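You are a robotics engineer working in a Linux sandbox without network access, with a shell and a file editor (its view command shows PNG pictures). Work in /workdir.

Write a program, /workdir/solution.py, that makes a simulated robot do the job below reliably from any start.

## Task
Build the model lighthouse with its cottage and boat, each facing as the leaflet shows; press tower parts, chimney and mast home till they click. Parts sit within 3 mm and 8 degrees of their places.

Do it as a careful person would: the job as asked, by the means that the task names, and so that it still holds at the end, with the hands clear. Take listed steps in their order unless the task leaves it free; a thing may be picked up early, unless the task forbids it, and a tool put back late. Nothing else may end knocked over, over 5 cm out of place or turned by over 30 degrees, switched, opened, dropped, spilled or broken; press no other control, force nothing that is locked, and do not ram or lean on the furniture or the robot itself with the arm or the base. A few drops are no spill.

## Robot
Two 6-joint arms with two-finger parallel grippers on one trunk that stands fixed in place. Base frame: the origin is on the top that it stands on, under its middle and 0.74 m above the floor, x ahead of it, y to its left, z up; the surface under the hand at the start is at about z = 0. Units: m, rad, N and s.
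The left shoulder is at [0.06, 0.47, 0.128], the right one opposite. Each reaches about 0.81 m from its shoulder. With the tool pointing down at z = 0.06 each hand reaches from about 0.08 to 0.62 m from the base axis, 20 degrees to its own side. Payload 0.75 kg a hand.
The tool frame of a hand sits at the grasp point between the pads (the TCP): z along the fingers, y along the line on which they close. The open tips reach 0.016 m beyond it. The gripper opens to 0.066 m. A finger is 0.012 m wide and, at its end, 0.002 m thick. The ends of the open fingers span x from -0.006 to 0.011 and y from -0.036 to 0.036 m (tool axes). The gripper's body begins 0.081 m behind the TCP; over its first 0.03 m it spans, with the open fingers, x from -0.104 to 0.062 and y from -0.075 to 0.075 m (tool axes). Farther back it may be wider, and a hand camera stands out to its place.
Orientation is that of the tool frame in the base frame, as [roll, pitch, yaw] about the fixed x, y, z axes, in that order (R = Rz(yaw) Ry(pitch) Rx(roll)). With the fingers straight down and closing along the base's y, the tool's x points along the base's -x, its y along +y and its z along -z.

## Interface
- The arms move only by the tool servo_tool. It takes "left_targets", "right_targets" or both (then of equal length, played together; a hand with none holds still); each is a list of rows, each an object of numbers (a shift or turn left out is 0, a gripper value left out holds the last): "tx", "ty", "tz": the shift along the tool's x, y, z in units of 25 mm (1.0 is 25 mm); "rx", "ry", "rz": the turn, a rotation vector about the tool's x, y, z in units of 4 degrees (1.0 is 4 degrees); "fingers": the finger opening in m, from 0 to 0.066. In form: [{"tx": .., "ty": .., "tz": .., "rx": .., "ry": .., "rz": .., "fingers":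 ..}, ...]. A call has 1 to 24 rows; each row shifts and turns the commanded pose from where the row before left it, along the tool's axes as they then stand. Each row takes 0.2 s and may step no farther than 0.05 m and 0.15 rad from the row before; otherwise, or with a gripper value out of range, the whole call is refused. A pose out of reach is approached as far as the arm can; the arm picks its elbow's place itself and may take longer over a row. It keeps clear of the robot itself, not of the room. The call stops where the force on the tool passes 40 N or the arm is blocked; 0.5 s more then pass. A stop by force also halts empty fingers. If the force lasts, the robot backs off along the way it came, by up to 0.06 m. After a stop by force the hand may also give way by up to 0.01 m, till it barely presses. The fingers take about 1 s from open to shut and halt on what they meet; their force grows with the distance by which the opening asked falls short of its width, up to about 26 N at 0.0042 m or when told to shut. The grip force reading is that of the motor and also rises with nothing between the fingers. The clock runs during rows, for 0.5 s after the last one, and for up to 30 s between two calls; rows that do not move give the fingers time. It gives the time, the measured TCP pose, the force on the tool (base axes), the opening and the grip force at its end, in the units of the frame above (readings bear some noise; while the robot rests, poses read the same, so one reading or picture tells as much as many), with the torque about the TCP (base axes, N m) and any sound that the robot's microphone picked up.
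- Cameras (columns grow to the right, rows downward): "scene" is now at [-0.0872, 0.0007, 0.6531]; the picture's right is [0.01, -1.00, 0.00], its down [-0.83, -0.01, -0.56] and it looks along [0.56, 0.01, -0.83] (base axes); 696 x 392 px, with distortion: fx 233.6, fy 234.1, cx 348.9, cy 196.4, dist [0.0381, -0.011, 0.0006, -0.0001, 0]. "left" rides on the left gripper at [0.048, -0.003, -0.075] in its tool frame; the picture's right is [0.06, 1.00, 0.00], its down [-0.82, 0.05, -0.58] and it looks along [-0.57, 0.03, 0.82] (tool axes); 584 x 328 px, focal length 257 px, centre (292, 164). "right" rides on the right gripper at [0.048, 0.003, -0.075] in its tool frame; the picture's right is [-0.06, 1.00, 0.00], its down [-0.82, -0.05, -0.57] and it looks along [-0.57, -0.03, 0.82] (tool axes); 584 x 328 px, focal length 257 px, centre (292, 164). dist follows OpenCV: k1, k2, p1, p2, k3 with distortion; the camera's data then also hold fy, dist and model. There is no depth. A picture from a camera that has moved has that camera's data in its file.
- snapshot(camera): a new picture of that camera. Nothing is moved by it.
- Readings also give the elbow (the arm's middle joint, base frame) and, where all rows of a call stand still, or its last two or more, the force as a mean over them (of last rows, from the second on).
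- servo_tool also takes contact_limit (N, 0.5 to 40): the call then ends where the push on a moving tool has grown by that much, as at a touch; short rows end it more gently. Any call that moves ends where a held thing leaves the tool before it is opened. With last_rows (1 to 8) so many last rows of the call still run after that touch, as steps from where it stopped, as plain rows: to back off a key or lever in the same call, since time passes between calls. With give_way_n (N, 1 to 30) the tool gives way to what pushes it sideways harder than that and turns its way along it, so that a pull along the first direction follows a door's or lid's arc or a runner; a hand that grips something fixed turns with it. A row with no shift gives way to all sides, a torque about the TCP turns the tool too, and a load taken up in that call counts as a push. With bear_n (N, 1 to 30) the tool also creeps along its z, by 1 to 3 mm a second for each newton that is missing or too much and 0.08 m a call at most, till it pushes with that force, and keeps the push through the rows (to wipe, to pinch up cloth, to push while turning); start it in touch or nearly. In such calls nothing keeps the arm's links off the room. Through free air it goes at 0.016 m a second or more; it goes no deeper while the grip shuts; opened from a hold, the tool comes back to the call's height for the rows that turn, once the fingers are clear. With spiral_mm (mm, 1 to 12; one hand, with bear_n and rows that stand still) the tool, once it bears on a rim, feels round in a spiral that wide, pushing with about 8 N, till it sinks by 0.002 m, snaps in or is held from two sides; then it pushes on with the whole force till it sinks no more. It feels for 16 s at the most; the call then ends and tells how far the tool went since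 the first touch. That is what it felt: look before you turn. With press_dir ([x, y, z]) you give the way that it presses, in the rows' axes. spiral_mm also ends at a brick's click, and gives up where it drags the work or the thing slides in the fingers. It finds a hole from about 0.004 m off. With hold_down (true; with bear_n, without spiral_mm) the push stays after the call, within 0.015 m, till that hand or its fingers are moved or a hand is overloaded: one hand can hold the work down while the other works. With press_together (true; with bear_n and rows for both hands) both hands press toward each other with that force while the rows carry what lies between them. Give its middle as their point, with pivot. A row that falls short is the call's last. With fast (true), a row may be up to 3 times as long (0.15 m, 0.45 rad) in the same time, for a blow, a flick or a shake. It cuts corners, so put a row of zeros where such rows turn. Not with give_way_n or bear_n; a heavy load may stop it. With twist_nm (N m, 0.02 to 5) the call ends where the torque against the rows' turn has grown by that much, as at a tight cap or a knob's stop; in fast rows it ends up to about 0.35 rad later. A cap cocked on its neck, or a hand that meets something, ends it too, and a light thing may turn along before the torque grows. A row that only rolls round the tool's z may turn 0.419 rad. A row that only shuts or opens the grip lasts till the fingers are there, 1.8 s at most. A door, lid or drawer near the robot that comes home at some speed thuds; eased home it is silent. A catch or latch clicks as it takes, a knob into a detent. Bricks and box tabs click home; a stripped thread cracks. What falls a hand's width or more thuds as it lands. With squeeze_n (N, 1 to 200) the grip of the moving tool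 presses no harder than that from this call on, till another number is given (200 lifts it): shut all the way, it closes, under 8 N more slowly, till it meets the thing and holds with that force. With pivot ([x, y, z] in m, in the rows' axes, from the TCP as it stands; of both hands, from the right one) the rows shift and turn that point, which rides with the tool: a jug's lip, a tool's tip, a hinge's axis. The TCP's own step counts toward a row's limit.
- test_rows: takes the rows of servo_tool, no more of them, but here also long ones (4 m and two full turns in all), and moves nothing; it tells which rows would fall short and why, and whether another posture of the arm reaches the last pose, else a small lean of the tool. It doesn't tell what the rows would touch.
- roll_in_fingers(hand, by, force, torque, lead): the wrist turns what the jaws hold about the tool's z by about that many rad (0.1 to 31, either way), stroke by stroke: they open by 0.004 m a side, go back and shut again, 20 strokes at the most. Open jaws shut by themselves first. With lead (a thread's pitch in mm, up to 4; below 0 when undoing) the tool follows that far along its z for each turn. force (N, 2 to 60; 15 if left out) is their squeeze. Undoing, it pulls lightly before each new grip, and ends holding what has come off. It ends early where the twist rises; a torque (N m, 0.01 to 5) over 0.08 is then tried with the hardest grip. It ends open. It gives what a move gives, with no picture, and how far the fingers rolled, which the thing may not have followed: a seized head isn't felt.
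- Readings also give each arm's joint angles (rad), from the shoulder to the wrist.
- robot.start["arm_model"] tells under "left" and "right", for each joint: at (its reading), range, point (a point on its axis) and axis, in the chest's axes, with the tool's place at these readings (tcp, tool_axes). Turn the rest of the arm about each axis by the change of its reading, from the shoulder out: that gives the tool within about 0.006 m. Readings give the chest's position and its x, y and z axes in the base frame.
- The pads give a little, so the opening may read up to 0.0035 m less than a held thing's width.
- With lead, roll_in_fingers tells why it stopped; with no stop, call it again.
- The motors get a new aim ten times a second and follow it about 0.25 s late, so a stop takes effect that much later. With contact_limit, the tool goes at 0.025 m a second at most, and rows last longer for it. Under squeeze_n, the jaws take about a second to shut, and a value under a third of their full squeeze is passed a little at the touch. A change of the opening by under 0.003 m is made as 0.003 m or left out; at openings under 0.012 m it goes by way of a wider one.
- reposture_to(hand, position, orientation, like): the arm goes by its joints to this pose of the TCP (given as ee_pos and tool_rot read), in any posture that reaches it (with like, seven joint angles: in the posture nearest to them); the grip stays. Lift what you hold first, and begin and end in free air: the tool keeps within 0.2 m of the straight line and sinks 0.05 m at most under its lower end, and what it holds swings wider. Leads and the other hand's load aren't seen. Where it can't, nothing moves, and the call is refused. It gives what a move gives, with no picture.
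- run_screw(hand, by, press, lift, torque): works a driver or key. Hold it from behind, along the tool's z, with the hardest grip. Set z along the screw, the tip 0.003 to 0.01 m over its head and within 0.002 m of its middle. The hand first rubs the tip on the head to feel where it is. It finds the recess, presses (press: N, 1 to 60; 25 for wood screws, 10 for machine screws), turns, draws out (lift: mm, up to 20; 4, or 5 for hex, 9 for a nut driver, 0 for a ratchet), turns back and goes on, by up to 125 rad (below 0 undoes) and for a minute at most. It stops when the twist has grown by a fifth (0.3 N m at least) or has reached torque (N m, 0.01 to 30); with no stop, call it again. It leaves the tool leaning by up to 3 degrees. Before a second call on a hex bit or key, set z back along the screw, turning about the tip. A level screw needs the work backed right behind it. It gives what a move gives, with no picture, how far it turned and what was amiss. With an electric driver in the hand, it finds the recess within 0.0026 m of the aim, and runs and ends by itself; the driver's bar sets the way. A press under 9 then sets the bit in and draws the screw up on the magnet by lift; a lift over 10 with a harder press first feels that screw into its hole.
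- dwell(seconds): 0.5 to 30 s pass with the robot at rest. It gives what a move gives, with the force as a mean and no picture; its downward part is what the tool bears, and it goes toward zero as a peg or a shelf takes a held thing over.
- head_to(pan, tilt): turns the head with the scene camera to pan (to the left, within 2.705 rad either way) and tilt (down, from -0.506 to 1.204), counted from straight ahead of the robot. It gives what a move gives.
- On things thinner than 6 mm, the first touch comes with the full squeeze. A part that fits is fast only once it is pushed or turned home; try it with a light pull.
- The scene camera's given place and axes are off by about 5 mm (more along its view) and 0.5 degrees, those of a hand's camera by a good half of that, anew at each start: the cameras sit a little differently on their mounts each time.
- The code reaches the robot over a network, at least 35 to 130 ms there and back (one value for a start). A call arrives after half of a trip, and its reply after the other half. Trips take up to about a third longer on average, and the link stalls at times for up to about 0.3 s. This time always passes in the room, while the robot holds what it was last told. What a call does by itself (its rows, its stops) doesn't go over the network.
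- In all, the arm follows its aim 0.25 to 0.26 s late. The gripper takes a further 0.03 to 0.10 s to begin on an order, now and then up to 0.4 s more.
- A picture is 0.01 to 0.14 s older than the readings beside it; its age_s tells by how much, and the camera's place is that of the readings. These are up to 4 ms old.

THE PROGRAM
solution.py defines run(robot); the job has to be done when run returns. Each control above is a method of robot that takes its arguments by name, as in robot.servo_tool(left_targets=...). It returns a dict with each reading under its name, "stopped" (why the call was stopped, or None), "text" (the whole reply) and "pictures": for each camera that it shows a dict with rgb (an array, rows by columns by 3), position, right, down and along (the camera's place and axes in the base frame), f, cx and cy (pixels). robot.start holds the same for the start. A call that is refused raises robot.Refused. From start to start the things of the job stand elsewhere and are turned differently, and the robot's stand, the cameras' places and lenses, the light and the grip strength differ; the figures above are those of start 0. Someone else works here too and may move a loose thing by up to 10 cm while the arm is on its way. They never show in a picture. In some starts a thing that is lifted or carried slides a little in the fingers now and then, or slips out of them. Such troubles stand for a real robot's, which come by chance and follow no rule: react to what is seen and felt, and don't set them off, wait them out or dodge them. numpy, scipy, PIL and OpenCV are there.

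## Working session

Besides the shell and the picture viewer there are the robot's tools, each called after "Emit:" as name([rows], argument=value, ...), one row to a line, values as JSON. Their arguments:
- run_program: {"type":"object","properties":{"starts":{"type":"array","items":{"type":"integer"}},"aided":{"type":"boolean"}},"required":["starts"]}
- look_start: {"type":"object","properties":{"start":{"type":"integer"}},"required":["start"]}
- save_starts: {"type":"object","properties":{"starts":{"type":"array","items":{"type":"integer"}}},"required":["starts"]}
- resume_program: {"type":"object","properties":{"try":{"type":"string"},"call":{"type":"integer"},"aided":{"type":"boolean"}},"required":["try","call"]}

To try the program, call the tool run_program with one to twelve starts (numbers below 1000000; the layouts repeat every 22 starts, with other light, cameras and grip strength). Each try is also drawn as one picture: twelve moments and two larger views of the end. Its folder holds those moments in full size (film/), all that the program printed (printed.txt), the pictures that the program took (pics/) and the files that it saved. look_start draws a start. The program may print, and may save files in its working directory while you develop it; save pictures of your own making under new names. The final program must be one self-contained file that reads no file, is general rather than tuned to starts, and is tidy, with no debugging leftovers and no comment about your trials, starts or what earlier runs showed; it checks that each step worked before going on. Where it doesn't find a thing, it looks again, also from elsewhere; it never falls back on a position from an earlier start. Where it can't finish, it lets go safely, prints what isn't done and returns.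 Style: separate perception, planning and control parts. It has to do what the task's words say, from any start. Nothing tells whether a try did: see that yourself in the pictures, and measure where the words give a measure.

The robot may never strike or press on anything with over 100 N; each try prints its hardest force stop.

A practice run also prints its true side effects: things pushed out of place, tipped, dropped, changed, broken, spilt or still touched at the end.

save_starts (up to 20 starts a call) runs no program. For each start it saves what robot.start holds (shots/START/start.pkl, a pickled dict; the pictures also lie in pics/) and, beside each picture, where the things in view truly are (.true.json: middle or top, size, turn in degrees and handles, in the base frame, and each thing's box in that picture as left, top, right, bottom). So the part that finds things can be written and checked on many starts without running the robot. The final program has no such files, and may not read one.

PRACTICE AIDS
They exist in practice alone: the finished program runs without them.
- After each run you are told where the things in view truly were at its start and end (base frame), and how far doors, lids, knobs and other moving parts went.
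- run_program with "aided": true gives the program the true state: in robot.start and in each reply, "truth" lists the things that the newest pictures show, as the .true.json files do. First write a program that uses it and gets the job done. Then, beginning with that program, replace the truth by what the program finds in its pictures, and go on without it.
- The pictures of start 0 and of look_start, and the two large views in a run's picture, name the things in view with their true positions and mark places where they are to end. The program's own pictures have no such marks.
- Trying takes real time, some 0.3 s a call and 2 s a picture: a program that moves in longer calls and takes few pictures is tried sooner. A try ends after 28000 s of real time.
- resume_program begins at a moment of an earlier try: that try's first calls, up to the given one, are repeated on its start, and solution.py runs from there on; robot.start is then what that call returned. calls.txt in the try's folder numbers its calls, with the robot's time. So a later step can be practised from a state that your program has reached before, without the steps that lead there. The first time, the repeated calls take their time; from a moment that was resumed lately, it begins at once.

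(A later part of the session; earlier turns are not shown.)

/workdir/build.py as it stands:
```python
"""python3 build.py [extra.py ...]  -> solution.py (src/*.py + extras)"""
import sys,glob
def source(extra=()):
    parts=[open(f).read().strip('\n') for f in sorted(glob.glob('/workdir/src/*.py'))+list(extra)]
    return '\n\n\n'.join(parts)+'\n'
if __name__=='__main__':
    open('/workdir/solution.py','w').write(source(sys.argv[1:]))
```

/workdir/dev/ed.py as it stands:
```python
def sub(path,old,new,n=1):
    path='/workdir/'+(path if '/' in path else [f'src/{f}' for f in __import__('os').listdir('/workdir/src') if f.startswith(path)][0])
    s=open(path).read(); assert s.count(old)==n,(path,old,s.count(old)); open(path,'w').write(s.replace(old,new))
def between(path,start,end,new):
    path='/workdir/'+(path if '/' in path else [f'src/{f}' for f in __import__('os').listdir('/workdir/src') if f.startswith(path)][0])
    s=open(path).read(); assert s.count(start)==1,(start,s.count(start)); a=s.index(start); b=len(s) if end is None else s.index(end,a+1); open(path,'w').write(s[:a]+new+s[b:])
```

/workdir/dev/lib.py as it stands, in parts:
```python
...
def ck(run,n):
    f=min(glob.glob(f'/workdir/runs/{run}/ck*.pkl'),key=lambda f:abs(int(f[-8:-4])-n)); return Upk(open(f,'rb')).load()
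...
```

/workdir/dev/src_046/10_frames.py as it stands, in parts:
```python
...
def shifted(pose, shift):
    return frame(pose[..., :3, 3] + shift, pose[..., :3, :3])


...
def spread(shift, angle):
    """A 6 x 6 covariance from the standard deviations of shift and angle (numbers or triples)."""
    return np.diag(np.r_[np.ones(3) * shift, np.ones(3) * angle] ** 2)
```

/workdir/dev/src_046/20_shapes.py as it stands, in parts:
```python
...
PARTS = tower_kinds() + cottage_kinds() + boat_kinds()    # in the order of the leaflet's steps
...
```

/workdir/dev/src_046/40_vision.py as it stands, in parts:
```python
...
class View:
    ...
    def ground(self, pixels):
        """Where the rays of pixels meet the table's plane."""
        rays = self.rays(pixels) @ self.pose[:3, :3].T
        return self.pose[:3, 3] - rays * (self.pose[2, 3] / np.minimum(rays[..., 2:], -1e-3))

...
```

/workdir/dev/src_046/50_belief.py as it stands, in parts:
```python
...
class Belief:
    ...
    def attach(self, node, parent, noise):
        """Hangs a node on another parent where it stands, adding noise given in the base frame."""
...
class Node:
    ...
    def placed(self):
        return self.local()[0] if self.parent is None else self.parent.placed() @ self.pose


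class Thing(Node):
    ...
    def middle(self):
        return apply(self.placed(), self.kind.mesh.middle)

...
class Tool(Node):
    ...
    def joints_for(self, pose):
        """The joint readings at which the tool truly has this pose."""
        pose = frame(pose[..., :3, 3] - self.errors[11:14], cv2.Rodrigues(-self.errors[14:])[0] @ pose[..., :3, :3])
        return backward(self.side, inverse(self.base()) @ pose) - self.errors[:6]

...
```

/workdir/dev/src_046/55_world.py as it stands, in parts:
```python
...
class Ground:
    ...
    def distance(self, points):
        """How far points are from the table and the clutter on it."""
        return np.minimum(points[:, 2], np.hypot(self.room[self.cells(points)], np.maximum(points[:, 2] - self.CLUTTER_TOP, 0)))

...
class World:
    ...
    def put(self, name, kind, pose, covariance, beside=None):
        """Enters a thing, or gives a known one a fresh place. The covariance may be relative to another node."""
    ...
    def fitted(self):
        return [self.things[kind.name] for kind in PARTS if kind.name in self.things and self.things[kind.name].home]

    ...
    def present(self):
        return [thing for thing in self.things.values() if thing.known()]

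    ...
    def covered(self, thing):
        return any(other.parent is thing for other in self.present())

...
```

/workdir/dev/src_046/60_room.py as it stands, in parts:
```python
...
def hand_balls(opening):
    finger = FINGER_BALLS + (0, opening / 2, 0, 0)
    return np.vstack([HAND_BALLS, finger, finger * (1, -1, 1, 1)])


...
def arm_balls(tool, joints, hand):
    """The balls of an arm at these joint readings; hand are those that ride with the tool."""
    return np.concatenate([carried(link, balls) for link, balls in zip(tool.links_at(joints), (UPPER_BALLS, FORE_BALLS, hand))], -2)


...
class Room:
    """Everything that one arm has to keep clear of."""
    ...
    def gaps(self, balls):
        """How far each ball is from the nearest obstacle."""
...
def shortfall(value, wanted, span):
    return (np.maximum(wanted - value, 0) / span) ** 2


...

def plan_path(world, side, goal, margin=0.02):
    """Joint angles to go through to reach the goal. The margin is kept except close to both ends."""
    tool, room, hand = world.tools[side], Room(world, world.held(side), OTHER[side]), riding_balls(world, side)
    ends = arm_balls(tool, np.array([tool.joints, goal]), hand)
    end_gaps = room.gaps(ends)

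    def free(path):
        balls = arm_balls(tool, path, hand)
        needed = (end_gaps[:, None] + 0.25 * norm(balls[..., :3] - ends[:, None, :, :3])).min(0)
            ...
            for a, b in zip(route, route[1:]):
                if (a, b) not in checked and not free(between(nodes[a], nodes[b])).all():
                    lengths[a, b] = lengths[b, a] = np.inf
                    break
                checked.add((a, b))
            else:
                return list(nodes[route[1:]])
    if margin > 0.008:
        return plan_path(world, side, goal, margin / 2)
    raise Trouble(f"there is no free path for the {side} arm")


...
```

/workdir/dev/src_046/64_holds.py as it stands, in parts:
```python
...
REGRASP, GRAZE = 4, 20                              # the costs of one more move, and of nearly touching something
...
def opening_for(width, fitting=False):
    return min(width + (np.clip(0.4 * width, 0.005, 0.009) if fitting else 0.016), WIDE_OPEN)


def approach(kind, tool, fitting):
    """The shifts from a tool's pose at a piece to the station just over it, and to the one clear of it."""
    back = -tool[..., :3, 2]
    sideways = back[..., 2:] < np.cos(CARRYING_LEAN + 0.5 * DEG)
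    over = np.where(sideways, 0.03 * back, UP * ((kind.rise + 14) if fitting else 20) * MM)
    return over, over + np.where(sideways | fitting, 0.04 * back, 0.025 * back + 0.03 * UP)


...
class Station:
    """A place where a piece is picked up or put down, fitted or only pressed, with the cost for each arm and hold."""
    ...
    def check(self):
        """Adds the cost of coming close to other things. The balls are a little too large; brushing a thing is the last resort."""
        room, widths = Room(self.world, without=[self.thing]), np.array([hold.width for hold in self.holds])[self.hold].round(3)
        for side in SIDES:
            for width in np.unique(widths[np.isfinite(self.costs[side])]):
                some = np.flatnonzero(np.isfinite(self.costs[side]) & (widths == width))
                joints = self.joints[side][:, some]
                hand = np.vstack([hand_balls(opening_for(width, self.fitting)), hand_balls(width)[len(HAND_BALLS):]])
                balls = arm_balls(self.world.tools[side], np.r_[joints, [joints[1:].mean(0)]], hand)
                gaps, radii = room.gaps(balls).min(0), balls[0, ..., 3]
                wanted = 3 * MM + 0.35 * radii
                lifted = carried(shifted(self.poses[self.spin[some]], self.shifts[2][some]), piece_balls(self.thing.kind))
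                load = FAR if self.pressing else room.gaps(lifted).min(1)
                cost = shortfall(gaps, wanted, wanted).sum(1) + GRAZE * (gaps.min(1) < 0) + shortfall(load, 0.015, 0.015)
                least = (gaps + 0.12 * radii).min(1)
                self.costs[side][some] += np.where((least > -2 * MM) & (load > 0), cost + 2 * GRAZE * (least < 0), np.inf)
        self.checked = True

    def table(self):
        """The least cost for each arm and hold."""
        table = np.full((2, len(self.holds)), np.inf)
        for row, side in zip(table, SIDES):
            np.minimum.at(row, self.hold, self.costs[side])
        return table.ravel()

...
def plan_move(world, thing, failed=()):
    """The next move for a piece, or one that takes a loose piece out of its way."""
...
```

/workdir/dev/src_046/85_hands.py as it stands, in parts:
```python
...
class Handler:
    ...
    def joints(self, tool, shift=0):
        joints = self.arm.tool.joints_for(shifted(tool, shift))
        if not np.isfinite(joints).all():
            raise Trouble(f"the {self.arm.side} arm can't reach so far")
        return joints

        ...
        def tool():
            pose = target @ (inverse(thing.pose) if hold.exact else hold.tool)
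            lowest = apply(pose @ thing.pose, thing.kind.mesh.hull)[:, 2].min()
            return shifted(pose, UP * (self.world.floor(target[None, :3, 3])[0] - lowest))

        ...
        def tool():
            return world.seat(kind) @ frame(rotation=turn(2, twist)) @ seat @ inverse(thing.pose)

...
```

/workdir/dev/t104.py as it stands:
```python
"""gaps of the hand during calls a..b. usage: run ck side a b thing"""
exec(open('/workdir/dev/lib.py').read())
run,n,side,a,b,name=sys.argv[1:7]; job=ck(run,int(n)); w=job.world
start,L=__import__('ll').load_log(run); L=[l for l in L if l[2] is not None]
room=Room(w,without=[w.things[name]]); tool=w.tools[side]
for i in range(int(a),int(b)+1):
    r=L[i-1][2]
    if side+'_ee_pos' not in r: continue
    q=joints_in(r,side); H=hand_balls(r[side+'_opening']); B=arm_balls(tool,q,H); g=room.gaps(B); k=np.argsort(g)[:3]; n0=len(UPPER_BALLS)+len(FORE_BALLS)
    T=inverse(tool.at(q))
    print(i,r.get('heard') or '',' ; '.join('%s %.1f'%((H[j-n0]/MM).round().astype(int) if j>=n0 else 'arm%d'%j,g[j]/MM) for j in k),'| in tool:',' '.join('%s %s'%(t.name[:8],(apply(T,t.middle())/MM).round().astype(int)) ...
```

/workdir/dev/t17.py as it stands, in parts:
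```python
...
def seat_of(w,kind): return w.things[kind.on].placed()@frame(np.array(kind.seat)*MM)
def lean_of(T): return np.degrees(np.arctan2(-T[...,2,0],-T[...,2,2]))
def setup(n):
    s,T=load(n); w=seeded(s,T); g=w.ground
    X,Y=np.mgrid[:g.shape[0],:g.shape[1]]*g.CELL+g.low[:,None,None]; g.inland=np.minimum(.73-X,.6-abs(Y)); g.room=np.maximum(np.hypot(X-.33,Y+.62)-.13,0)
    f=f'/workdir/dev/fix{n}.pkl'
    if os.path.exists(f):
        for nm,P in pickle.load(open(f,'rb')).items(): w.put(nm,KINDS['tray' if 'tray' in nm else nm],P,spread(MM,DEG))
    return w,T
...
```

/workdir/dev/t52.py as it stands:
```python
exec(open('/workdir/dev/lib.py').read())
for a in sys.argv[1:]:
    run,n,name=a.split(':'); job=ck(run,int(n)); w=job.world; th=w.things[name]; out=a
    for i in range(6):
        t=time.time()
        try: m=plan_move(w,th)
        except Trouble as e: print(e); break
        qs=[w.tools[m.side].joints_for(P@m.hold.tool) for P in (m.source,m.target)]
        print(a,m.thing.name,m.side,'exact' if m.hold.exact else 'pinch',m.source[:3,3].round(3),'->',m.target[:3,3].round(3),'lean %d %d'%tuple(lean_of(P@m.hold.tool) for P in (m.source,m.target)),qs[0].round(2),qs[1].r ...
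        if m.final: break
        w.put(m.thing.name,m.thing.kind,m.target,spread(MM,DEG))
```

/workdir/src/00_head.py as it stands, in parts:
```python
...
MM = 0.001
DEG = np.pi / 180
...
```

```bash
cd /workdir && cat > dev/t106.py <<'EOF'
import glob,sys,collections
C=collections.Counter()
for d in [d for a in sys.argv[1:] for d in sorted(glob.glob('/workdir/runs/'+a+'*'))]:
    L=open(d+'/log.txt').read().split('\n'); cur=''
    for i,l in enumerate(L):
        t=l.split()
        if t and t[0]=='==': cur=' '.join(t[2:6])
        if t and t[0]=='!!' and ('pop' in l or 'thud' in l):
            nx=L[i+1].split(); tag=nx[1].rstrip('0123456789') if nx[0].isdigit() else nx[0]
            C[tag]+=1
            if tag not in('press','lower') and '143' not in d: print(d[-12:],t[1],cur,'|',' '.join(nx)[:120])
print(C)
EOF
python3 dev/t106.py 042 046; python3 dev/sm.py 046_start147 -q | cut -c1-200; grep -B8 -A3 "TROUBLE" runs/046_start147/log.txt | cut -c1-160
```

```text
/042_start70 1485 fit mast left exact | 1487 travel e[0.8 -0.1 -1.4] lag 0 -1 -29 1 10 0 F -14 19 -4 op 11.0
/042_start74 405 fit narrow white ring | 405 creep e[1.0 0.3 -9.5] lag 0 -40 0 7 -6 -8 F 17 14 1 op 35.0 rel[0.7 0.1 10.5] tilt 1.1
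/042_start74 564 fit gallery right exact | 564 lift e[-0.4 -0.6 3.2] lag 1 -43 1 3 -5 -2 F 18 13 4 op 52.6 rel[-0.3 0.4 3.1] tilt 10.6
/042_start74 576 fit gallery right exact | 576 grip e[-0.3 0.5 -5.6] lag 0 -9 -4 2 -9 -2 F -6 -4 -2 op 62.6
/042_start74 914 fit glass right exact | 914 lift e[-0.4 -0.8 1.7] lag 0 -39 -4 -4 -6 5 F 17 13 3 op 29.0 rel[-1.2 -1.0 7.4] tilt 1.5
/042_start74 1114 fit dome right exact | 1114 grip e[-0.5 0.3 -3.5] lag -2 -4 -9 1 -2 -1 F -5 -4 -4 op 47.4
/042_start74 1536 fit chimney left exact | 1536 cmd e[0.4 0.1 1.2] lag 0 -17 -4 3 0 1 F 4 -4 0 op 11.2 rel[-0.8 0.4 1.7] tilt 1.8
/042_start79 593 fit beacon right exact | 593 lift e[-3.6 -3.7 -5.6] lag 0 -34 -12 -1 -1 2 F 7 10 0 op 13.6 rel[-2.7 -3.4 1.6] tilt 2.0
/042_start84 450 fit gallery right exact | 450 creep e[0.0 2.2 -10.1] lag -2 -40 -1 15 -8 -17 F 15 13 -0 op 52.5 rel[-0.3 2.1 10.0] tilt 1.2
/042_start84 671 fit glass right exact | 671 creep e[0.8 2.1 -10.7] lag -1 -46 11 0 -22 0 F 18 17 4 op 29.0 rel[0.3 1.6 16.8] tilt 1.6
/042_start86 773 pick glass right exact | 773 cmd e[-0.2 -0.5 0.1] lag 0 -19 -3 0 -6 2 F 1 2 1 op 29.1 rel[-0.8 -0.8 0.1] tilt 0.5
046_start138 705 fit glass right exact | 705 lift e[-1.0 -1.0 7.4] lag 0 -37 -7 0 -4 0 F 12 11 3 op 28.8 rel[-2.0 -2.1 12.4] tilt 0.8
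046_start139 802 fit cottage left exact | 802 creep e[0.3 1.1 -0.6] lag 4 -2 -22 0 1 7 F -8 9 0 op 32.9 rel[0.3 1.1 21.4] tilt 0.2
046_start141 828 pick dome right exact | 828 cmd e[-0.8 -0.3 0.3] lag 0 -17 -7 -2 -1 4 F 1 1 0 op 36.4 rel[-0.4 -0.5 -0.3] tilt 1.0
046_start148 665 fit glass right exact | 665 lift e[-1.6 -0.9 8.2] lag -3 -27 -11 0 3 -1 F 13 13 7 op 29.8 rel[-2.2 -2.1 15.3] tilt 0.2
046_start149 1672 fit mast left exact | 1672 cmd e[-0.1 0.7 1.7] lag 0 -14 -8 0 -2 0 F -11 15 -1 op 11.1 rel[-0.9 2.0 -0.3] tilt 1.9
046_start151 639 fit glass right exact | 639 lift e[-0.8 -0.8 2.7] lag 0 -40 -2 2 -12 1 F 4 2 -5 op 29.4 rel[-2.0 -1.3 6.2] tilt 1.7
Counter({'press': 22, 'lower': 12, 'lift': 6, 'cmd': 5, 'creep': 4, 'grip': 2, 'travel': 1})
# 046_start147
  909 roof R35 > 37 x0 p0  [T946 something is in the way of the right hand]
  1513 wheelhouse L45 > 45 x5 p0 
== 937 fit roof right exact w56 lean 37 at [ 0.531 -0.034  0.078] q [ 0.86  0.86  0.84 -0.5   1.09  1.04]
    939 travel e[-0.5 -1.1 -1.9] lag 1 -12 -9 -3 -2 -1 F -10 -13 -2 op 55.0  rel[-24.4 -1.0 51.5] tilt 0.3
  look 940 r roof 0.72 islan 0.89 cotta 0.66 wwr 0.79 wrr 0.98 
    941 creep e[-2.9 -0.1 0.2] lag -3 -7 -10 -2 -10 -3 F -9 -10 -1 op 55.0  rel[-20.8 -0.0 45.8] tilt 0.4
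    942 creep e[0.2 1.7 1.1] lag -2 -5 -14 -1 4 -1 F -8 -8 -1 op 55.0  rel[-11.6 1.8 38.7] tilt 0.5
    943 creep e[-2.6 1.7 3.2] lag -6 3 -21 -1 2 -4 F -18 -20 -1 op 55.0  rel[-8.5 1.7 32.7] tilt 0.3
    944 creep e[-0.8 0.1 6.8] lag -5 11 -20 -2 0 0 F -22 -23 0 op 55.0  rel[-0.8 0.1 28.3] tilt 0.4
  look 945 r roof 0.70 islan 0.74 cotta 0.51 wrr 0.98 
TROUBLE 946 something is in the way of the right hand
== 946 back off
    947 cmd e[2.3 -2.5 1.4] lag 6 -18 -1 -4 -3 4 F 4 5 3 op 55.0  rel[4.8 -1.9 26.9] tilt 0.9
    948 grip e[2.3 -2.5 1.6] lag 5 -19 0 -4 -5 3 F 4 4 2 op 55.0  rel[4.8 -1.9 27.1] tilt 0.9
```

```bash
cd /workdir/dev; export OMP_NUM_THREADS=1 OPENBLAS_NUM_THREADS=1; python3 t104.py 046_start147 960 right 939 946 roof; cat t16.py; python3 sm.py 046_start147 | grep -A6 "909 roof" | cut -c1-150
```

```text
939  arm6 0.4 ; arm7 33.9 ; arm5 36.5 | in tool: wide whi [-32 -91  31] gallery [-86 -92 -42] dome [-119  -92  -86] [ 0.9   0.76  0.86 -0.49  1.19  1.03]
941  arm6 0.1 ; arm5 34.2 ; arm7 34.4 | in tool: wide whi [-32 -92  24] gallery [-87 -92 -50] dome [-119  -92  -94] [ 0.89  0.77  0.86 -0.49  1.17  1.02]
942  arm6 0.3 ; arm5 30.3 ; [ -7 -43 -20   4] 35.1 | in tool: wide whi [-29 -94  11] gallery [-84 -93 -61] dome [-117  -93 -105] [ 0.88  0.79  0.85 -0.49  1.14  1.02]
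943  arm6 0.3 ; arm5 26.9 ; [  8 -28  15   1] 29.6 | in tool: wide whi [-30 -94   5] gallery [-85 -93 -68] dome [-118  -93 -112] [ 0.88  0.81  0.83 -0.49  1.14  1.01]
944  arm6 1.4 ; arm5 23.6 ; [  8 -28  15   1] 26.3 | in tool: wide whi [-27 -92  -3] gallery [-82 -91 -76] dome [-115  -91 -120] [ 0.86  0.83  0.81 -0.49  1.14  1.  ]
946  arm6 2.0 ; arm5 23.1 ; [  8 -28  15   1] 23.6 | in tool: wide whi [-26 -92  -8] gallery [-82 -91 -81] dome [-115  -90 -124] [ 0.86  0.84  0.81 -0.49  1.12  1.01]
from t17 import *
def chain(w,k,seat):
    w.things[k.name].faced=True
    th=w.things[k.name]; out=''
    for i in range(6):
        m=plan_move(w,th); out+='*'*(m.thing is not th)+(m.side[0].upper() if m.hold.exact else m.side[0])+"'"*(m.hold.exact and m.hold.cost>0)
        if i==0: q=w.tools[m.side].joints_for(m.source@m.hold.tool); out='(%d e%.2f)'%(lean_of(m.source@m.hold.tool),q[2])*bool(q[2]<.7)+out
        if m.final: return out,m
        w.put(m.thing.name,m.thing.kind,m.target,spread(MM,DEG))
    raise Trouble
for n in map(int,sys.argv[1:]):
    w,T=setup(n); out=[]
    for k in PARTS:
        seat=seat_of(w,k)
        if k.name in T and (os.environ.get('ALL') or PARTS.index(k)>8):
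            t=time.time()
            try:
                c,m=chain(w,k,seat); q=w.tools[m.side].joints_for(m.target@m.hold.tool)
                out.append('%s %s%d'%(k.name[:4]+k.name[-8:-5]*(' ' in k.name),c,round(lean_of(m.target@m.hold.tool)))+' e%.2f'%q[2]*bool(q[2]<.7)+' r%.1f'%q[3]*bool(abs(q[3])>1)+' %.0fs'%(time.time()-t)*(time.time()-t>9))
            except Trouble as e: out.append(k.name+' FAIL')
        w.belief.attach(w.put(k.name,k,seat,spread(MM,DEG)),w.things[k.on],spread(0,0))
    print(n,' | '.join(out),flush=True)
  909 roof R35 > 37 x0 p0  [T946 something is in the way of the right hand]
  946 back off  
  954 set_down roof right exact w56 lean 37  
  978 examine roof   0.58 0.59 m8210 True
  984 roof R35 > 36 x2 p9 
  1042 inspect roof   True [0.2 0.8 0.3 | -0.2 -0.1 -0.7] [0.2 0.8 0.3 | -0.2 -0.1 -0.7]
  1051 examine chimney   0.87 0.84 True
```

```bash
cd /workdir/dev; export OMP_NUM_THREADS=1 OPENBLAS_NUM_THREADS=1; ls ../runs/046_start147 | grep "ck09"; cat > /tmp/a.py <<'EOF'
exec(open('/workdir/dev/lib.py').read())
job=ck('046_start147',960); w=job.world
for t in w.present(): print(t.name,t.middle().round(3),type(t.parent).__name__)
q=np.array([0.88,0.79,0.85,-0.49,1.14,1.02]); B=arm_balls(w.tools['right'],q,hand_balls(.055)); print(B[:8].round(3), w.ground.distance(B[:8,:3]))
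EOF
python3 /tmp/a.py
```

```text
ck0905.pkl
ck0953.pkl
ck0978.pkl
leaflet [ 0.236 -0.064  0.133] NoneType
island [ 0.567 -0.06   0.02 ] NoneType
first tray [0.588 0.231 0.006] NoneType
second tray [ 0.583 -0.343  0.006] NoneType
foot [ 0.549 -0.127  0.055] Thing
roof [ 0.511 -0.036  0.148] Tool
wheelhouse [0.489 0.234 0.014] NoneType
wide white ring [ 0.549 -0.127  0.125] Thing
dome [ 0.549 -0.126  0.271] Thing
boat [0.572 0.21  0.018] NoneType
narrow white ring [ 0.549 -0.127  0.193] Thing
narrow red ring [ 0.549 -0.127  0.158] Thing
chimney [0.56  0.08  0.007] NoneType
wide red ring [ 0.549 -0.127  0.09 ] Thing
beacon [ 0.549 -0.126  0.233] Thing
glass [ 0.549 -0.127  0.238] Thing
cottage [ 0.534 -0.034  0.048] Thing
gallery [ 0.549 -0.126  0.216] Thing
mast [0.688 0.161 0.036] NoneType
holder [ 0.684 -0.346  0.01 ] NoneType
peg [0.688 0.161 0.008] NoneType
[[ 0.097 -0.412  0.201  0.028]
 [ 0.115 -0.39   0.229  0.028]
 [ 0.133 -0.368  0.257  0.028]
 [ 0.151 -0.345  0.285  0.028]
 [ 0.166 -0.325  0.309  0.028]
 [ 0.182 -0.306  0.334  0.048]
 [ 0.213 -0.268  0.297  0.056]
 [ 0.247 -0.225  0.294  0.045]] [0.201 0.229 0.257 0.285 0.307 0.326 0.297 0.294]
```

View /workdir/runs/046_start147/film.png

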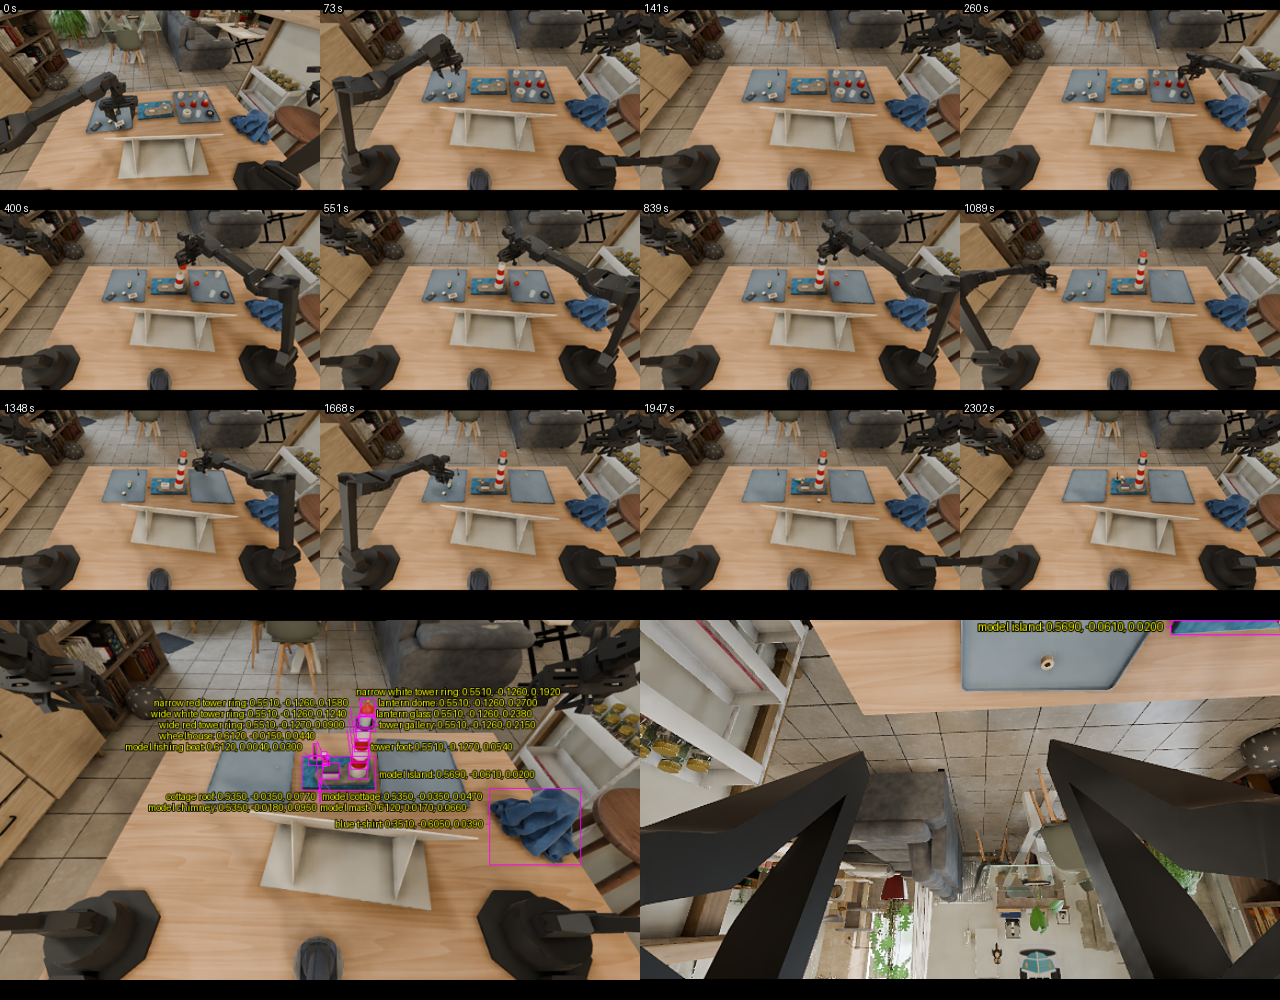

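```bash
cd /workdir/dev; export OMP_NUM_THREADS=1 OPENBLAS_NUM_THREADS=1; cat > t107.py <<'EOF'
"""plans for whole layouts, with the least gaps of the large balls"""
from t17 import *
def least(w,m,P,fitting):
    T=P@m.hold.tool; over,clear=approach(m.thing.kind,T,fitting); tool=w.tools[m.side]
    q=np.array([tool.joints_for(shifted(T,s)) for s in np.r_[np.linspace(0*over,over,6),np.linspace(over,clear,6)]])
    B=arm_balls(tool,q,hand_balls(opening_for(m.hold.width,fitting))); g=Room(w,without=[m.thing]).gaps(B).min(0); g[B[0,:,3]<.0079]=1
    return '{%d:%.0f}'%(g.argmin(),g.min()/MM) if g.min()<.0065 else ''
def chain(w,k,seat):
    w.things[k.name].faced=True
    th=w.things[k.name]; out=''
    for i in range(6):
        m=plan_move(w,th); out+=least(w,m,m.source,False)+'*'*(m.thing is not th)+(m.side[0].upper() if m.hold.exact else m.side[0])+"'"*(m.hold.exact and m.hold.cost>0)+least(w,m,m.target,m.final)
        if m.final: return out,m
        w.put(m.thing.name,m.thing.kind,m.target,spread(MM,DEG))
    raise Trouble
for n in map(int,sys.argv[1:]):
    w,T=setup(n); out=[]
    for k in PARTS:
        seat=seat_of(w,k)
        if k.name in T:
            try:
                c,m=chain(w,k,seat); out.append('%s%d'%(c,round(lean_of(m.target@m.hold.tool))))
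            except Trouble as e: out.append(k.name+' FAIL')
        else: out.append('-')
        w.belief.attach(w.put(k.name,k,seat,spread(MM,DEG)),w.things[k.on],spread(0,0))
    print(n,' '.join(out),flush=True)
EOF
(time python3 t107.py $(seq 0 10) > /tmp/old_a.txt) 2>&1 | grep real & python3 t107.py $(seq 11 21) > /tmp/old_b.txt; wait; cat /tmp/old_a.txt /tmp/old_b.txt
```

```text
real	9m25.925s
0 R20 R20 R20 R25 R30 R30 R35 R35 R35 L25 L30 {17:4}LL20 L45 L50 L25
1 R15 R20 R25 R25 R30 R30 R35 R35 R35 L30 L25 L{15:6}L40 L25 L30 L25
2 R15 R20 R20 R20 R20 R25 R30 R30 R30 L30 L35 L50 L55 L60 L30
3 R20 R20 R20 R25 R25 R30 R30 R35 R35 L20 L30 L45 LL50 L50 L30
4 R25 R30 R30 R35 R35 R40 R40 R45 R45 {12:6}L{24:4}{19:1}R40 l{19:3}R40 *LlL{21:5}50 LL'35 LR25 L30
5 R15 R20 R20 R25 R30 R30 R35 R35 R35 L30 L30 L{15:6}L40 L35 L45 L25
6 R20 R25 R30 R30 R35 R40 R40 R45 R45 L20 L20 L45 L35 L35 L20
7 R20 R20 R25 R20 R25 R30 R30 R35 R35 L25 L25 lL45 L25 L30 L20
8 R30 R35 R35 R40 R45 R45 R50 R55 R50 LL45 L45 L60 L-10 L20 L30
9 R20 R20 R25 R25 R30 R30 R35 R40 R35 L35 LL35 lL45 L{7:1}R'40 L{24:2}R'35 L{6:3}R30
10 R20 R20 R25 R25 R25 R30 R30 R35 R35 LL30 LL30 lL45 LL45 L45 L30
11 R15 R20 R20 R25 R25 R30 R30 R35 R35 L25 L35 {15:6}L55 L45 L50 L30
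12 R15 R20 R20 R25 R30 R30 R35 R35 R35 L30 L30 L60 LL45 L45 L25
13 R25 R30 R30 R35 R40 R40 R40 R45 R45 LR40 LR45 lR50 LR'28 LR25 LR25
14 R15 R20 R25 R25 R30 R30 R35 R35 R35 L35 L30 L60 LL40 L45 L25
15 R20 R20 R30 R25 R30 R35 R35 R40 R40 LR35 L55 lL45 L'45 L'{55:3}45 L40
16 R15 R20 R20 R20 R20 R25 R25 R30 R30 lR20 L30 L45 LL40 L40 L30
17 R25 R25 R30 R35 R35 R40 R40 R45 R45 LR30 L55 lR40 LR20 L45 L30
18 R40 R40 R45 R45 R50 R55 R55 R60 R55 L25 L40 L60 L0 L20 L20
19 R15 R20 R20 R25 R25 R30 R30 R35 R35 L30 L30 lL40 LL'30 L'{55:3}33 L30
20 R20 R25 R30 R30 R35 R35 R40 R40 R40 L35 L35 L60 LR'43 LR'38 LR55
21 R15 R20 R20 R25 R25 R30 R30 R35 R35 LL25 L25 lR45 L30 L30 L25
```

```bash
cd /workdir && cat > /tmp/e2.py <<'EOF'
from ed import *
sub('64','np.r_[joints, [joints[1:].mean(0)]], hand)','np.r_[joints, (joints[1:] + joints[:-1]) / 2], hand)')
sub('64','''                wanted = 3 * MM + 0.35 * radii
''','''                wanted = 3 * MM + 0.35 * radii
                near = shortfall(gaps, wanted, wanted)
''')
sub('64','''                cost = shortfall(gaps, wanted, wanted).sum(1) + GRAZE * (gaps.min(1) < 0) + shortfall(load, 0.015, 0.015)
''','''                cost = near.sum(1) + near ** 2 @ radii / (5 * MM) + GRAZE * (gaps.min(1) < 0) + shortfall(load, 0.015, 0.015)
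''')
sub('60','def plan_path(world, side, goal, margin=0.02):','def plan_path(world, side, goal, margin=0.03):')
sub('60','return plan_path(world, side, goal, margin / 2)','return plan_path(world, side, goal, 0.55 * margin)')
EOF
PYTHONPATH=dev python3 /tmp/e2.py; cd dev; export OMP_NUM_THREADS=1 OPENBLAS_NUM_THREADS=1
(python3 t107.py $(seq 0 10) > /tmp/new_a.txt 2>&1 &) ; python3 t52.py 046_start139:765:cottage 046_start147:905:roof;  python3 t107.py $(seq 11 21) > /tmp/new_b.txt 2>&1; sleep 20; cat /tmp/new_a.txt /tmp/new_b.txt
```

```text
Traceback (most recent call last):
  File "/workdir/dev/t107.py", line 22, in <module>
    c,m=chain(w,k,seat); out.append('%s%d'%(c,round(lean_of(m.target@m.hold.tool))))
        ~~~~~^^^^^^^^^^
  File "/workdir/dev/t107.py", line 12, in chain
    m=plan_move(w,th); out+=least(w,m,m.source,False)+'*'*(m.thing is not th)+(m.side[0].upper() if m.hold.exact else m.side[0])+"'"*(m.hold.exact and m.hold.cost>0)+least(w,m,m.target,m.final)
  File "/workdir/src/64_holds.py", line 282, in plan_move
    (cost, move), ends = move_to_seat(world, thing, failed), np.array([thing.middle(), world.seat(thing.kind)[:3, 3]])
                         ~~~~~~~~~~~~^^^^^^^^^^^^^^^^^^^^^^
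  File "/workdir/src/64_holds.py", line 265, in move_to_seat
    cost, move = first_move(Station(world, thing, holds, pose), [], goals(), shunned(holds, failed))
                 ~~~~~~~~~~^^^^^^^^^^^^^^^^^^^^^^^^^^^^^^^^^^^^^^^^^^^^^^^^^^^^^^^^^^^^^^^^^^^^^^^^^
  File "/workdir/src/64_holds.py", line 234, in first_move
    stations[index].check()
    ~~~~~~~~~~~~~~~~~~~~~^^
  File "/workdir/src/64_holds.py", line 170, in check
    cost = near.sum(1) + near ** 2 @ radii / (5 * MM) + GRAZE * (gaps.min(1) < 0) + shortfall(load, 0.015, 0.015)
                         ~~~~~~~~~~^~~~~~~
ValueError: matmul: Input operand 1 has a mismatch in its core dimension 0, with gufunc signature (n?,k),(k,m?)->(n?,m?) (size 502 is different from 115)
Traceback (most recent call last):
  File "/workdir/dev/t107.py", line 22, in <module>
    c,m=chain(w,k,seat); out.append('%s%d'%(c,round(lean_of(m.target@m.hold.tool))))
        ~~~~~^^^^^^^^^^
  File "/workdir/dev/t107.py", line 12, in chain
    m=plan_move(w,th); out+=least(w,m,m.source,False)+'*'*(m.thing is not th)+(m.side[0].upper() if m.hold.exact else m.side[0])+"'"*(m.hold.exact and m.hold.cost>0)+least(w,m,m.target,m.final)
  File "/workdir/src/64_holds.py", line 282, in plan_move
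    (cost, move), ends = move_to_seat(world, thing, failed), np.array([thing.middle(), world.seat(thing.kind)[:3, 3]])
                         ~~~~~~~~~~~~^^^^^^^^^^^^^^^^^^^^^^
  File "/workdir/src/64_holds.py", line 265, in move_to_seat
    cost, move = first_move(Station(world, thing, holds, pose), [], goals(), shunned(holds, failed))
                 ~~~~~~~~~~^^^^^^^^^^^^^^^^^^^^^^^^^^^^^^^^^^^^^^^^^^^^^^^^^^^^^^^^^^^^^^^^^^^^^^^^^
  File "/workdir/src/64_holds.py", line 234, in first_move
    stations[index].check()
    ~~~~~~~~~~~~~~~~~~~~~^^
  File "/workdir/src/64_holds.py", line 170, in check
    cost = near.sum(1) + near ** 2 @ radii / (5 * MM) + GRAZE * (gaps.min(1) < 0) + shortfall(load, 0.015, 0.015)
                         ~~~~~~~~~~^~~~~~~
ValueError: matmul: Input operand 1 has a mismatch in its core dimension 0, with gufunc signature (n?,k),(k,m?)->(n?,m?) (size 503 is different from 115)Traceback (most recent call last):
  File "/workdir/dev/t52.py", line 6, in <module>
    try: m=plan_move(w,th)
           ~~~~~~~~~^^^^^^
  File "/workdir/src/64_holds.py", line 282, in plan_move
    (cost, move), ends = move_to_seat(world, thing, failed), np.array([thing.middle(), world.seat(thing.kind)[:3, 3]])
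                         ~~~~~~~~~~~~^^^^^^^^^^^^^^^^^^^^^^
  File "/workdir/src/64_holds.py", line 265, in move_to_seat
    cost, move = first_move(Station(world, thing, holds, pose), [], goals(), shunned(holds, failed))
                 ~~~~~~~~~~^^^^^^^^^^^^^^^^^^^^^^^^^^^^^^^^^^^^^^^^^^^^^^^^^^^^^^^^^^^^^^^^^^^^^^^^^
  File "/workdir/src/64_holds.py", line 234, in first_move
    stations[index].check()
    ~~~~~~~~~~~~~~~~~~~~~^^
  File "/workdir/src/64_holds.py", line 170, in check
    cost = near.sum(1) + near ** 2 @ radii / (5 * MM) + GRAZE * (gaps.min(1) < 0) + shortfall(load, 0.015, 0.015)
                         ~~~~~~~~~~^~~~~~~
ValueError: matmul: Input operand 1 has a mismatch in its core dimension 0, with gufunc signature (n?,k),(k,m?)->(n?,m?) (size 27 is different from 115)
```

```bash
cd /workdir && cat > /tmp/e2.py <<'EOF'
from ed import *
sub('64','cost = near.sum(1) + near ** 2 @ radii / (5 * MM) +','cost = (near + near ** 2 * radii / (5 * MM)).sum(1) +')
EOF
PYTHONPATH=dev python3 /tmp/e2.py; cd dev; export OMP_NUM_THREADS=1 OPENBLAS_NUM_THREADS=1
python3 t52.py 046_start139:765:cottage 046_start147:905:roof
nohup sh -c "python3 t107.py $(seq -s ' ' 0 10) > /tmp/new_a.txt 2>&1" >/dev/null 2>&1 &
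nohup sh -c "python3 t107.py $(seq -s ' ' 11 21) > /tmp/new_b.txt 2>&1" >/dev/null 2>&1 &
sleep 540; cat /tmp/new_a.txt /tmp/new_b.txt | wc -l
```

```text
046_start139:765:cottage cottage left exact [0.553 0.201 0.004] -> [0.66 0.49 0.  ] lean 20 20 [ 0.55  0.69  1.24 -0.21  1.01  1.04] [-0.07  0.77  1.11  0.12  0.93 -0.01] 1s 0
046_start139:765:cottage cottage left exact [0.66 0.49 0.  ] -> [ 0.355 -0.02   0.   ] lean 20 20 [-0.07  0.77  1.11  0.12  0.93 -0.01] [ 0.98  0.65  1.33  0.12  0.83 -0.01] 1s 0
046_start139:765:cottage cottage left exact [ 0.355 -0.02   0.   ] -> [0.66 0.49 0.  ] lean 20 20 [ 0.98  0.65  1.33  0.12  0.83 -0.01] [-0.07  0.77  1.11  0.12  0.93 -0.01] 1s 0
046_start139:765:cottage cottage left exact [0.66 0.49 0.  ] -> [ 0.355 -0.02   0.   ] lean 20 20 [-0.07  0.77  1.11  0.12  0.93 -0.01] [ 0.98  0.65  1.33  0.12  0.83 -0.01] 1s 0
046_start139:765:cottage cottage left exact [ 0.355 -0.02   0.   ] -> [0.66 0.49 0.  ] lean 20 20 [ 0.98  0.65  1.33  0.12  0.83 -0.01] [-0.07  0.77  1.11  0.12  0.93 -0.01] 1s 0
046_start139:765:cottage cottage left exact [0.66 0.49 0.  ] -> [ 0.355 -0.02   0.   ] lean 20 20 [-0.07  0.77  1.11  0.12  0.93 -0.01] [ 0.98  0.65  1.33  0.12  0.83 -0.01] 1s 0
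046_start147:905:roof roof left exact [0.42  0.041 0.   ] -> [0.39 0.46 0.  ] lean 9 9 [ 0.86  0.79  1.05  0.05  1.19 -0.76] [ 0.08  0.09  2.24 -0.11  0.66  0.09] 10s 0
046_start147:905:roof roof left exact [0.39 0.46 0.  ] -> [ 0.534 -0.034  0.058] lean 54 54 [ 0.53  0.5   1.96 -0.9   1.4   2.56] [ 0.64  1.06  0.62  0.83  1.04 -1.27] 0s 0
20
```

```bash
while pgrep -f t107.py >/dev/null; do sleep 5; [ $(cat /tmp/new_a.txt /tmp/new_b.txt | wc -l) -ge 22 ] && break; done; cat /tmp/old_a.txt /tmp/old_b.txt > /tmp/o; cat /tmp/new_a.txt /tmp/new_b.txt > /tmp/n; diff /tmp/o /tmp/n | grep '^>'
```

```text
> 1 R15 R20 R25 R25 R30 R30 R35 R35 R35 L30 L25 LL45 L25 L30 L25
> 3 R25 R20 R20 R25 R25 R30 R30 R35 R35 L20 L30 L45 LL50 L50 L30
> 4 R25 R30 R30 R35 R35 R40 R40 R45 R45 l{19:6}R50 l{19:3}R40 *LlL{21:5}50 LL'35 LR25 L30
> 5 R15 R20 R20 R25 R30 R30 R35 R35 R35 L30 L30 LL45 L35 L45 L25
> 6 R20 R25 R30 R30 R35 R40 R40 R45 R45 L20 L20 L50 L35 L35 L20
> 7 R20 R20 R25 R20 R25 R30 R30 R35 R35 L30 L25 lL45 L25 L30 L20
> 8 R30 R35 R35 R40 R45 R45 R50 R55 R50 LL45 L40 L60 L-10 L20 L30
> 9 R20 R20 R25 R25 R30 R30 R35 R40 R35 L35 LL35 lL45 L{7:2}R'38 L{7:4}R'25 L{6:3}R30
> 11 R15 R20 R20 R25 R25 R30 R30 R35 R35 L25 L35 L60 L45 L50 L30
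> 15 R20 R20 R30 R25 R30 R35 R35 R40 R40 LR35 L55 lR50 L'45 L'{55:3}45 L40
> 18 R40 R40 R45 R45 R50 R55 R55 R60 R55 L30 L40 L60 L0 L20 L20
> 21 R15 R20 R20 R25 R25 R30 R30 R35 R35 LL25 L25 lL50 L30 L30 L25
```

```bash
cd /workdir/dev; export OMP_NUM_THREADS=1 OPENBLAS_NUM_THREADS=1; cat > t108.py <<'EOF'
exec(open('/workdir/dev/lib.py').read())
for d in sys.argv[1:]:
    w=ck(d.split('/')[-1],9999).world; out=[]
    for th in w.fitted():
        if th.kind.clicks:
            c=[]
            for holds in [exact_holds]+[top_holds]*bool(th.kind.top and not w.covered(th)):
                st=Station(w,th,holds(th.kind),th.placed(),pressing=True); st.check(); c.append('%.0f'%st.table().min())
            out.append('/'.join(c))
    print(d[-3:],' '.join(out),flush=True)
EOF
python3 t108.py ../runs/046_start13* ../runs/046_start14[12] > /tmp/a.txt & python3 t108.py ../runs/046_start14[3-9] ../runs/046_start15*; wait; cat /tmp/a.txt
```

```text
143 5 4 4 5 5 1 6 2/2 1/1
144 5 4 4 4 5 1 6 2/2 1/1
147 6 4 4 4 5 2 6 2/2 2/2
148 5 4 4 4 5 1 6 1/2 1/1
149 6 4 4 4 5 2 6 2/2 1/1
151 6 4 4 5 5 1 6 2/2 1/1
134 5 4 4 4 5 1 6 1/2 1/1
136 6 5 4 5 5 2 6 2/2 1/1
138 5 5 4 4 5 2 6 2/2 1/1 1/1
139 6 4 4 5 5 1 6 2/2 1/1 1/1
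141 6 4 4 5 5 2 6 2/2 2/2
142 6 4 4 5 5 1 6 2/2 1/1
```

```bash
cd /workdir && cat dev/x5.py && python3 build.py dev/x5.py && rm -rf dev/src_050 && cp -r src dev/src_050 && df -h /workdir | tail -1
```

```text
CAP=3000; CAP_S=12000
exec(open('/workdir/dev/x_trace.py').read())
/dev/vda        252G   20G   62G  25% /
```

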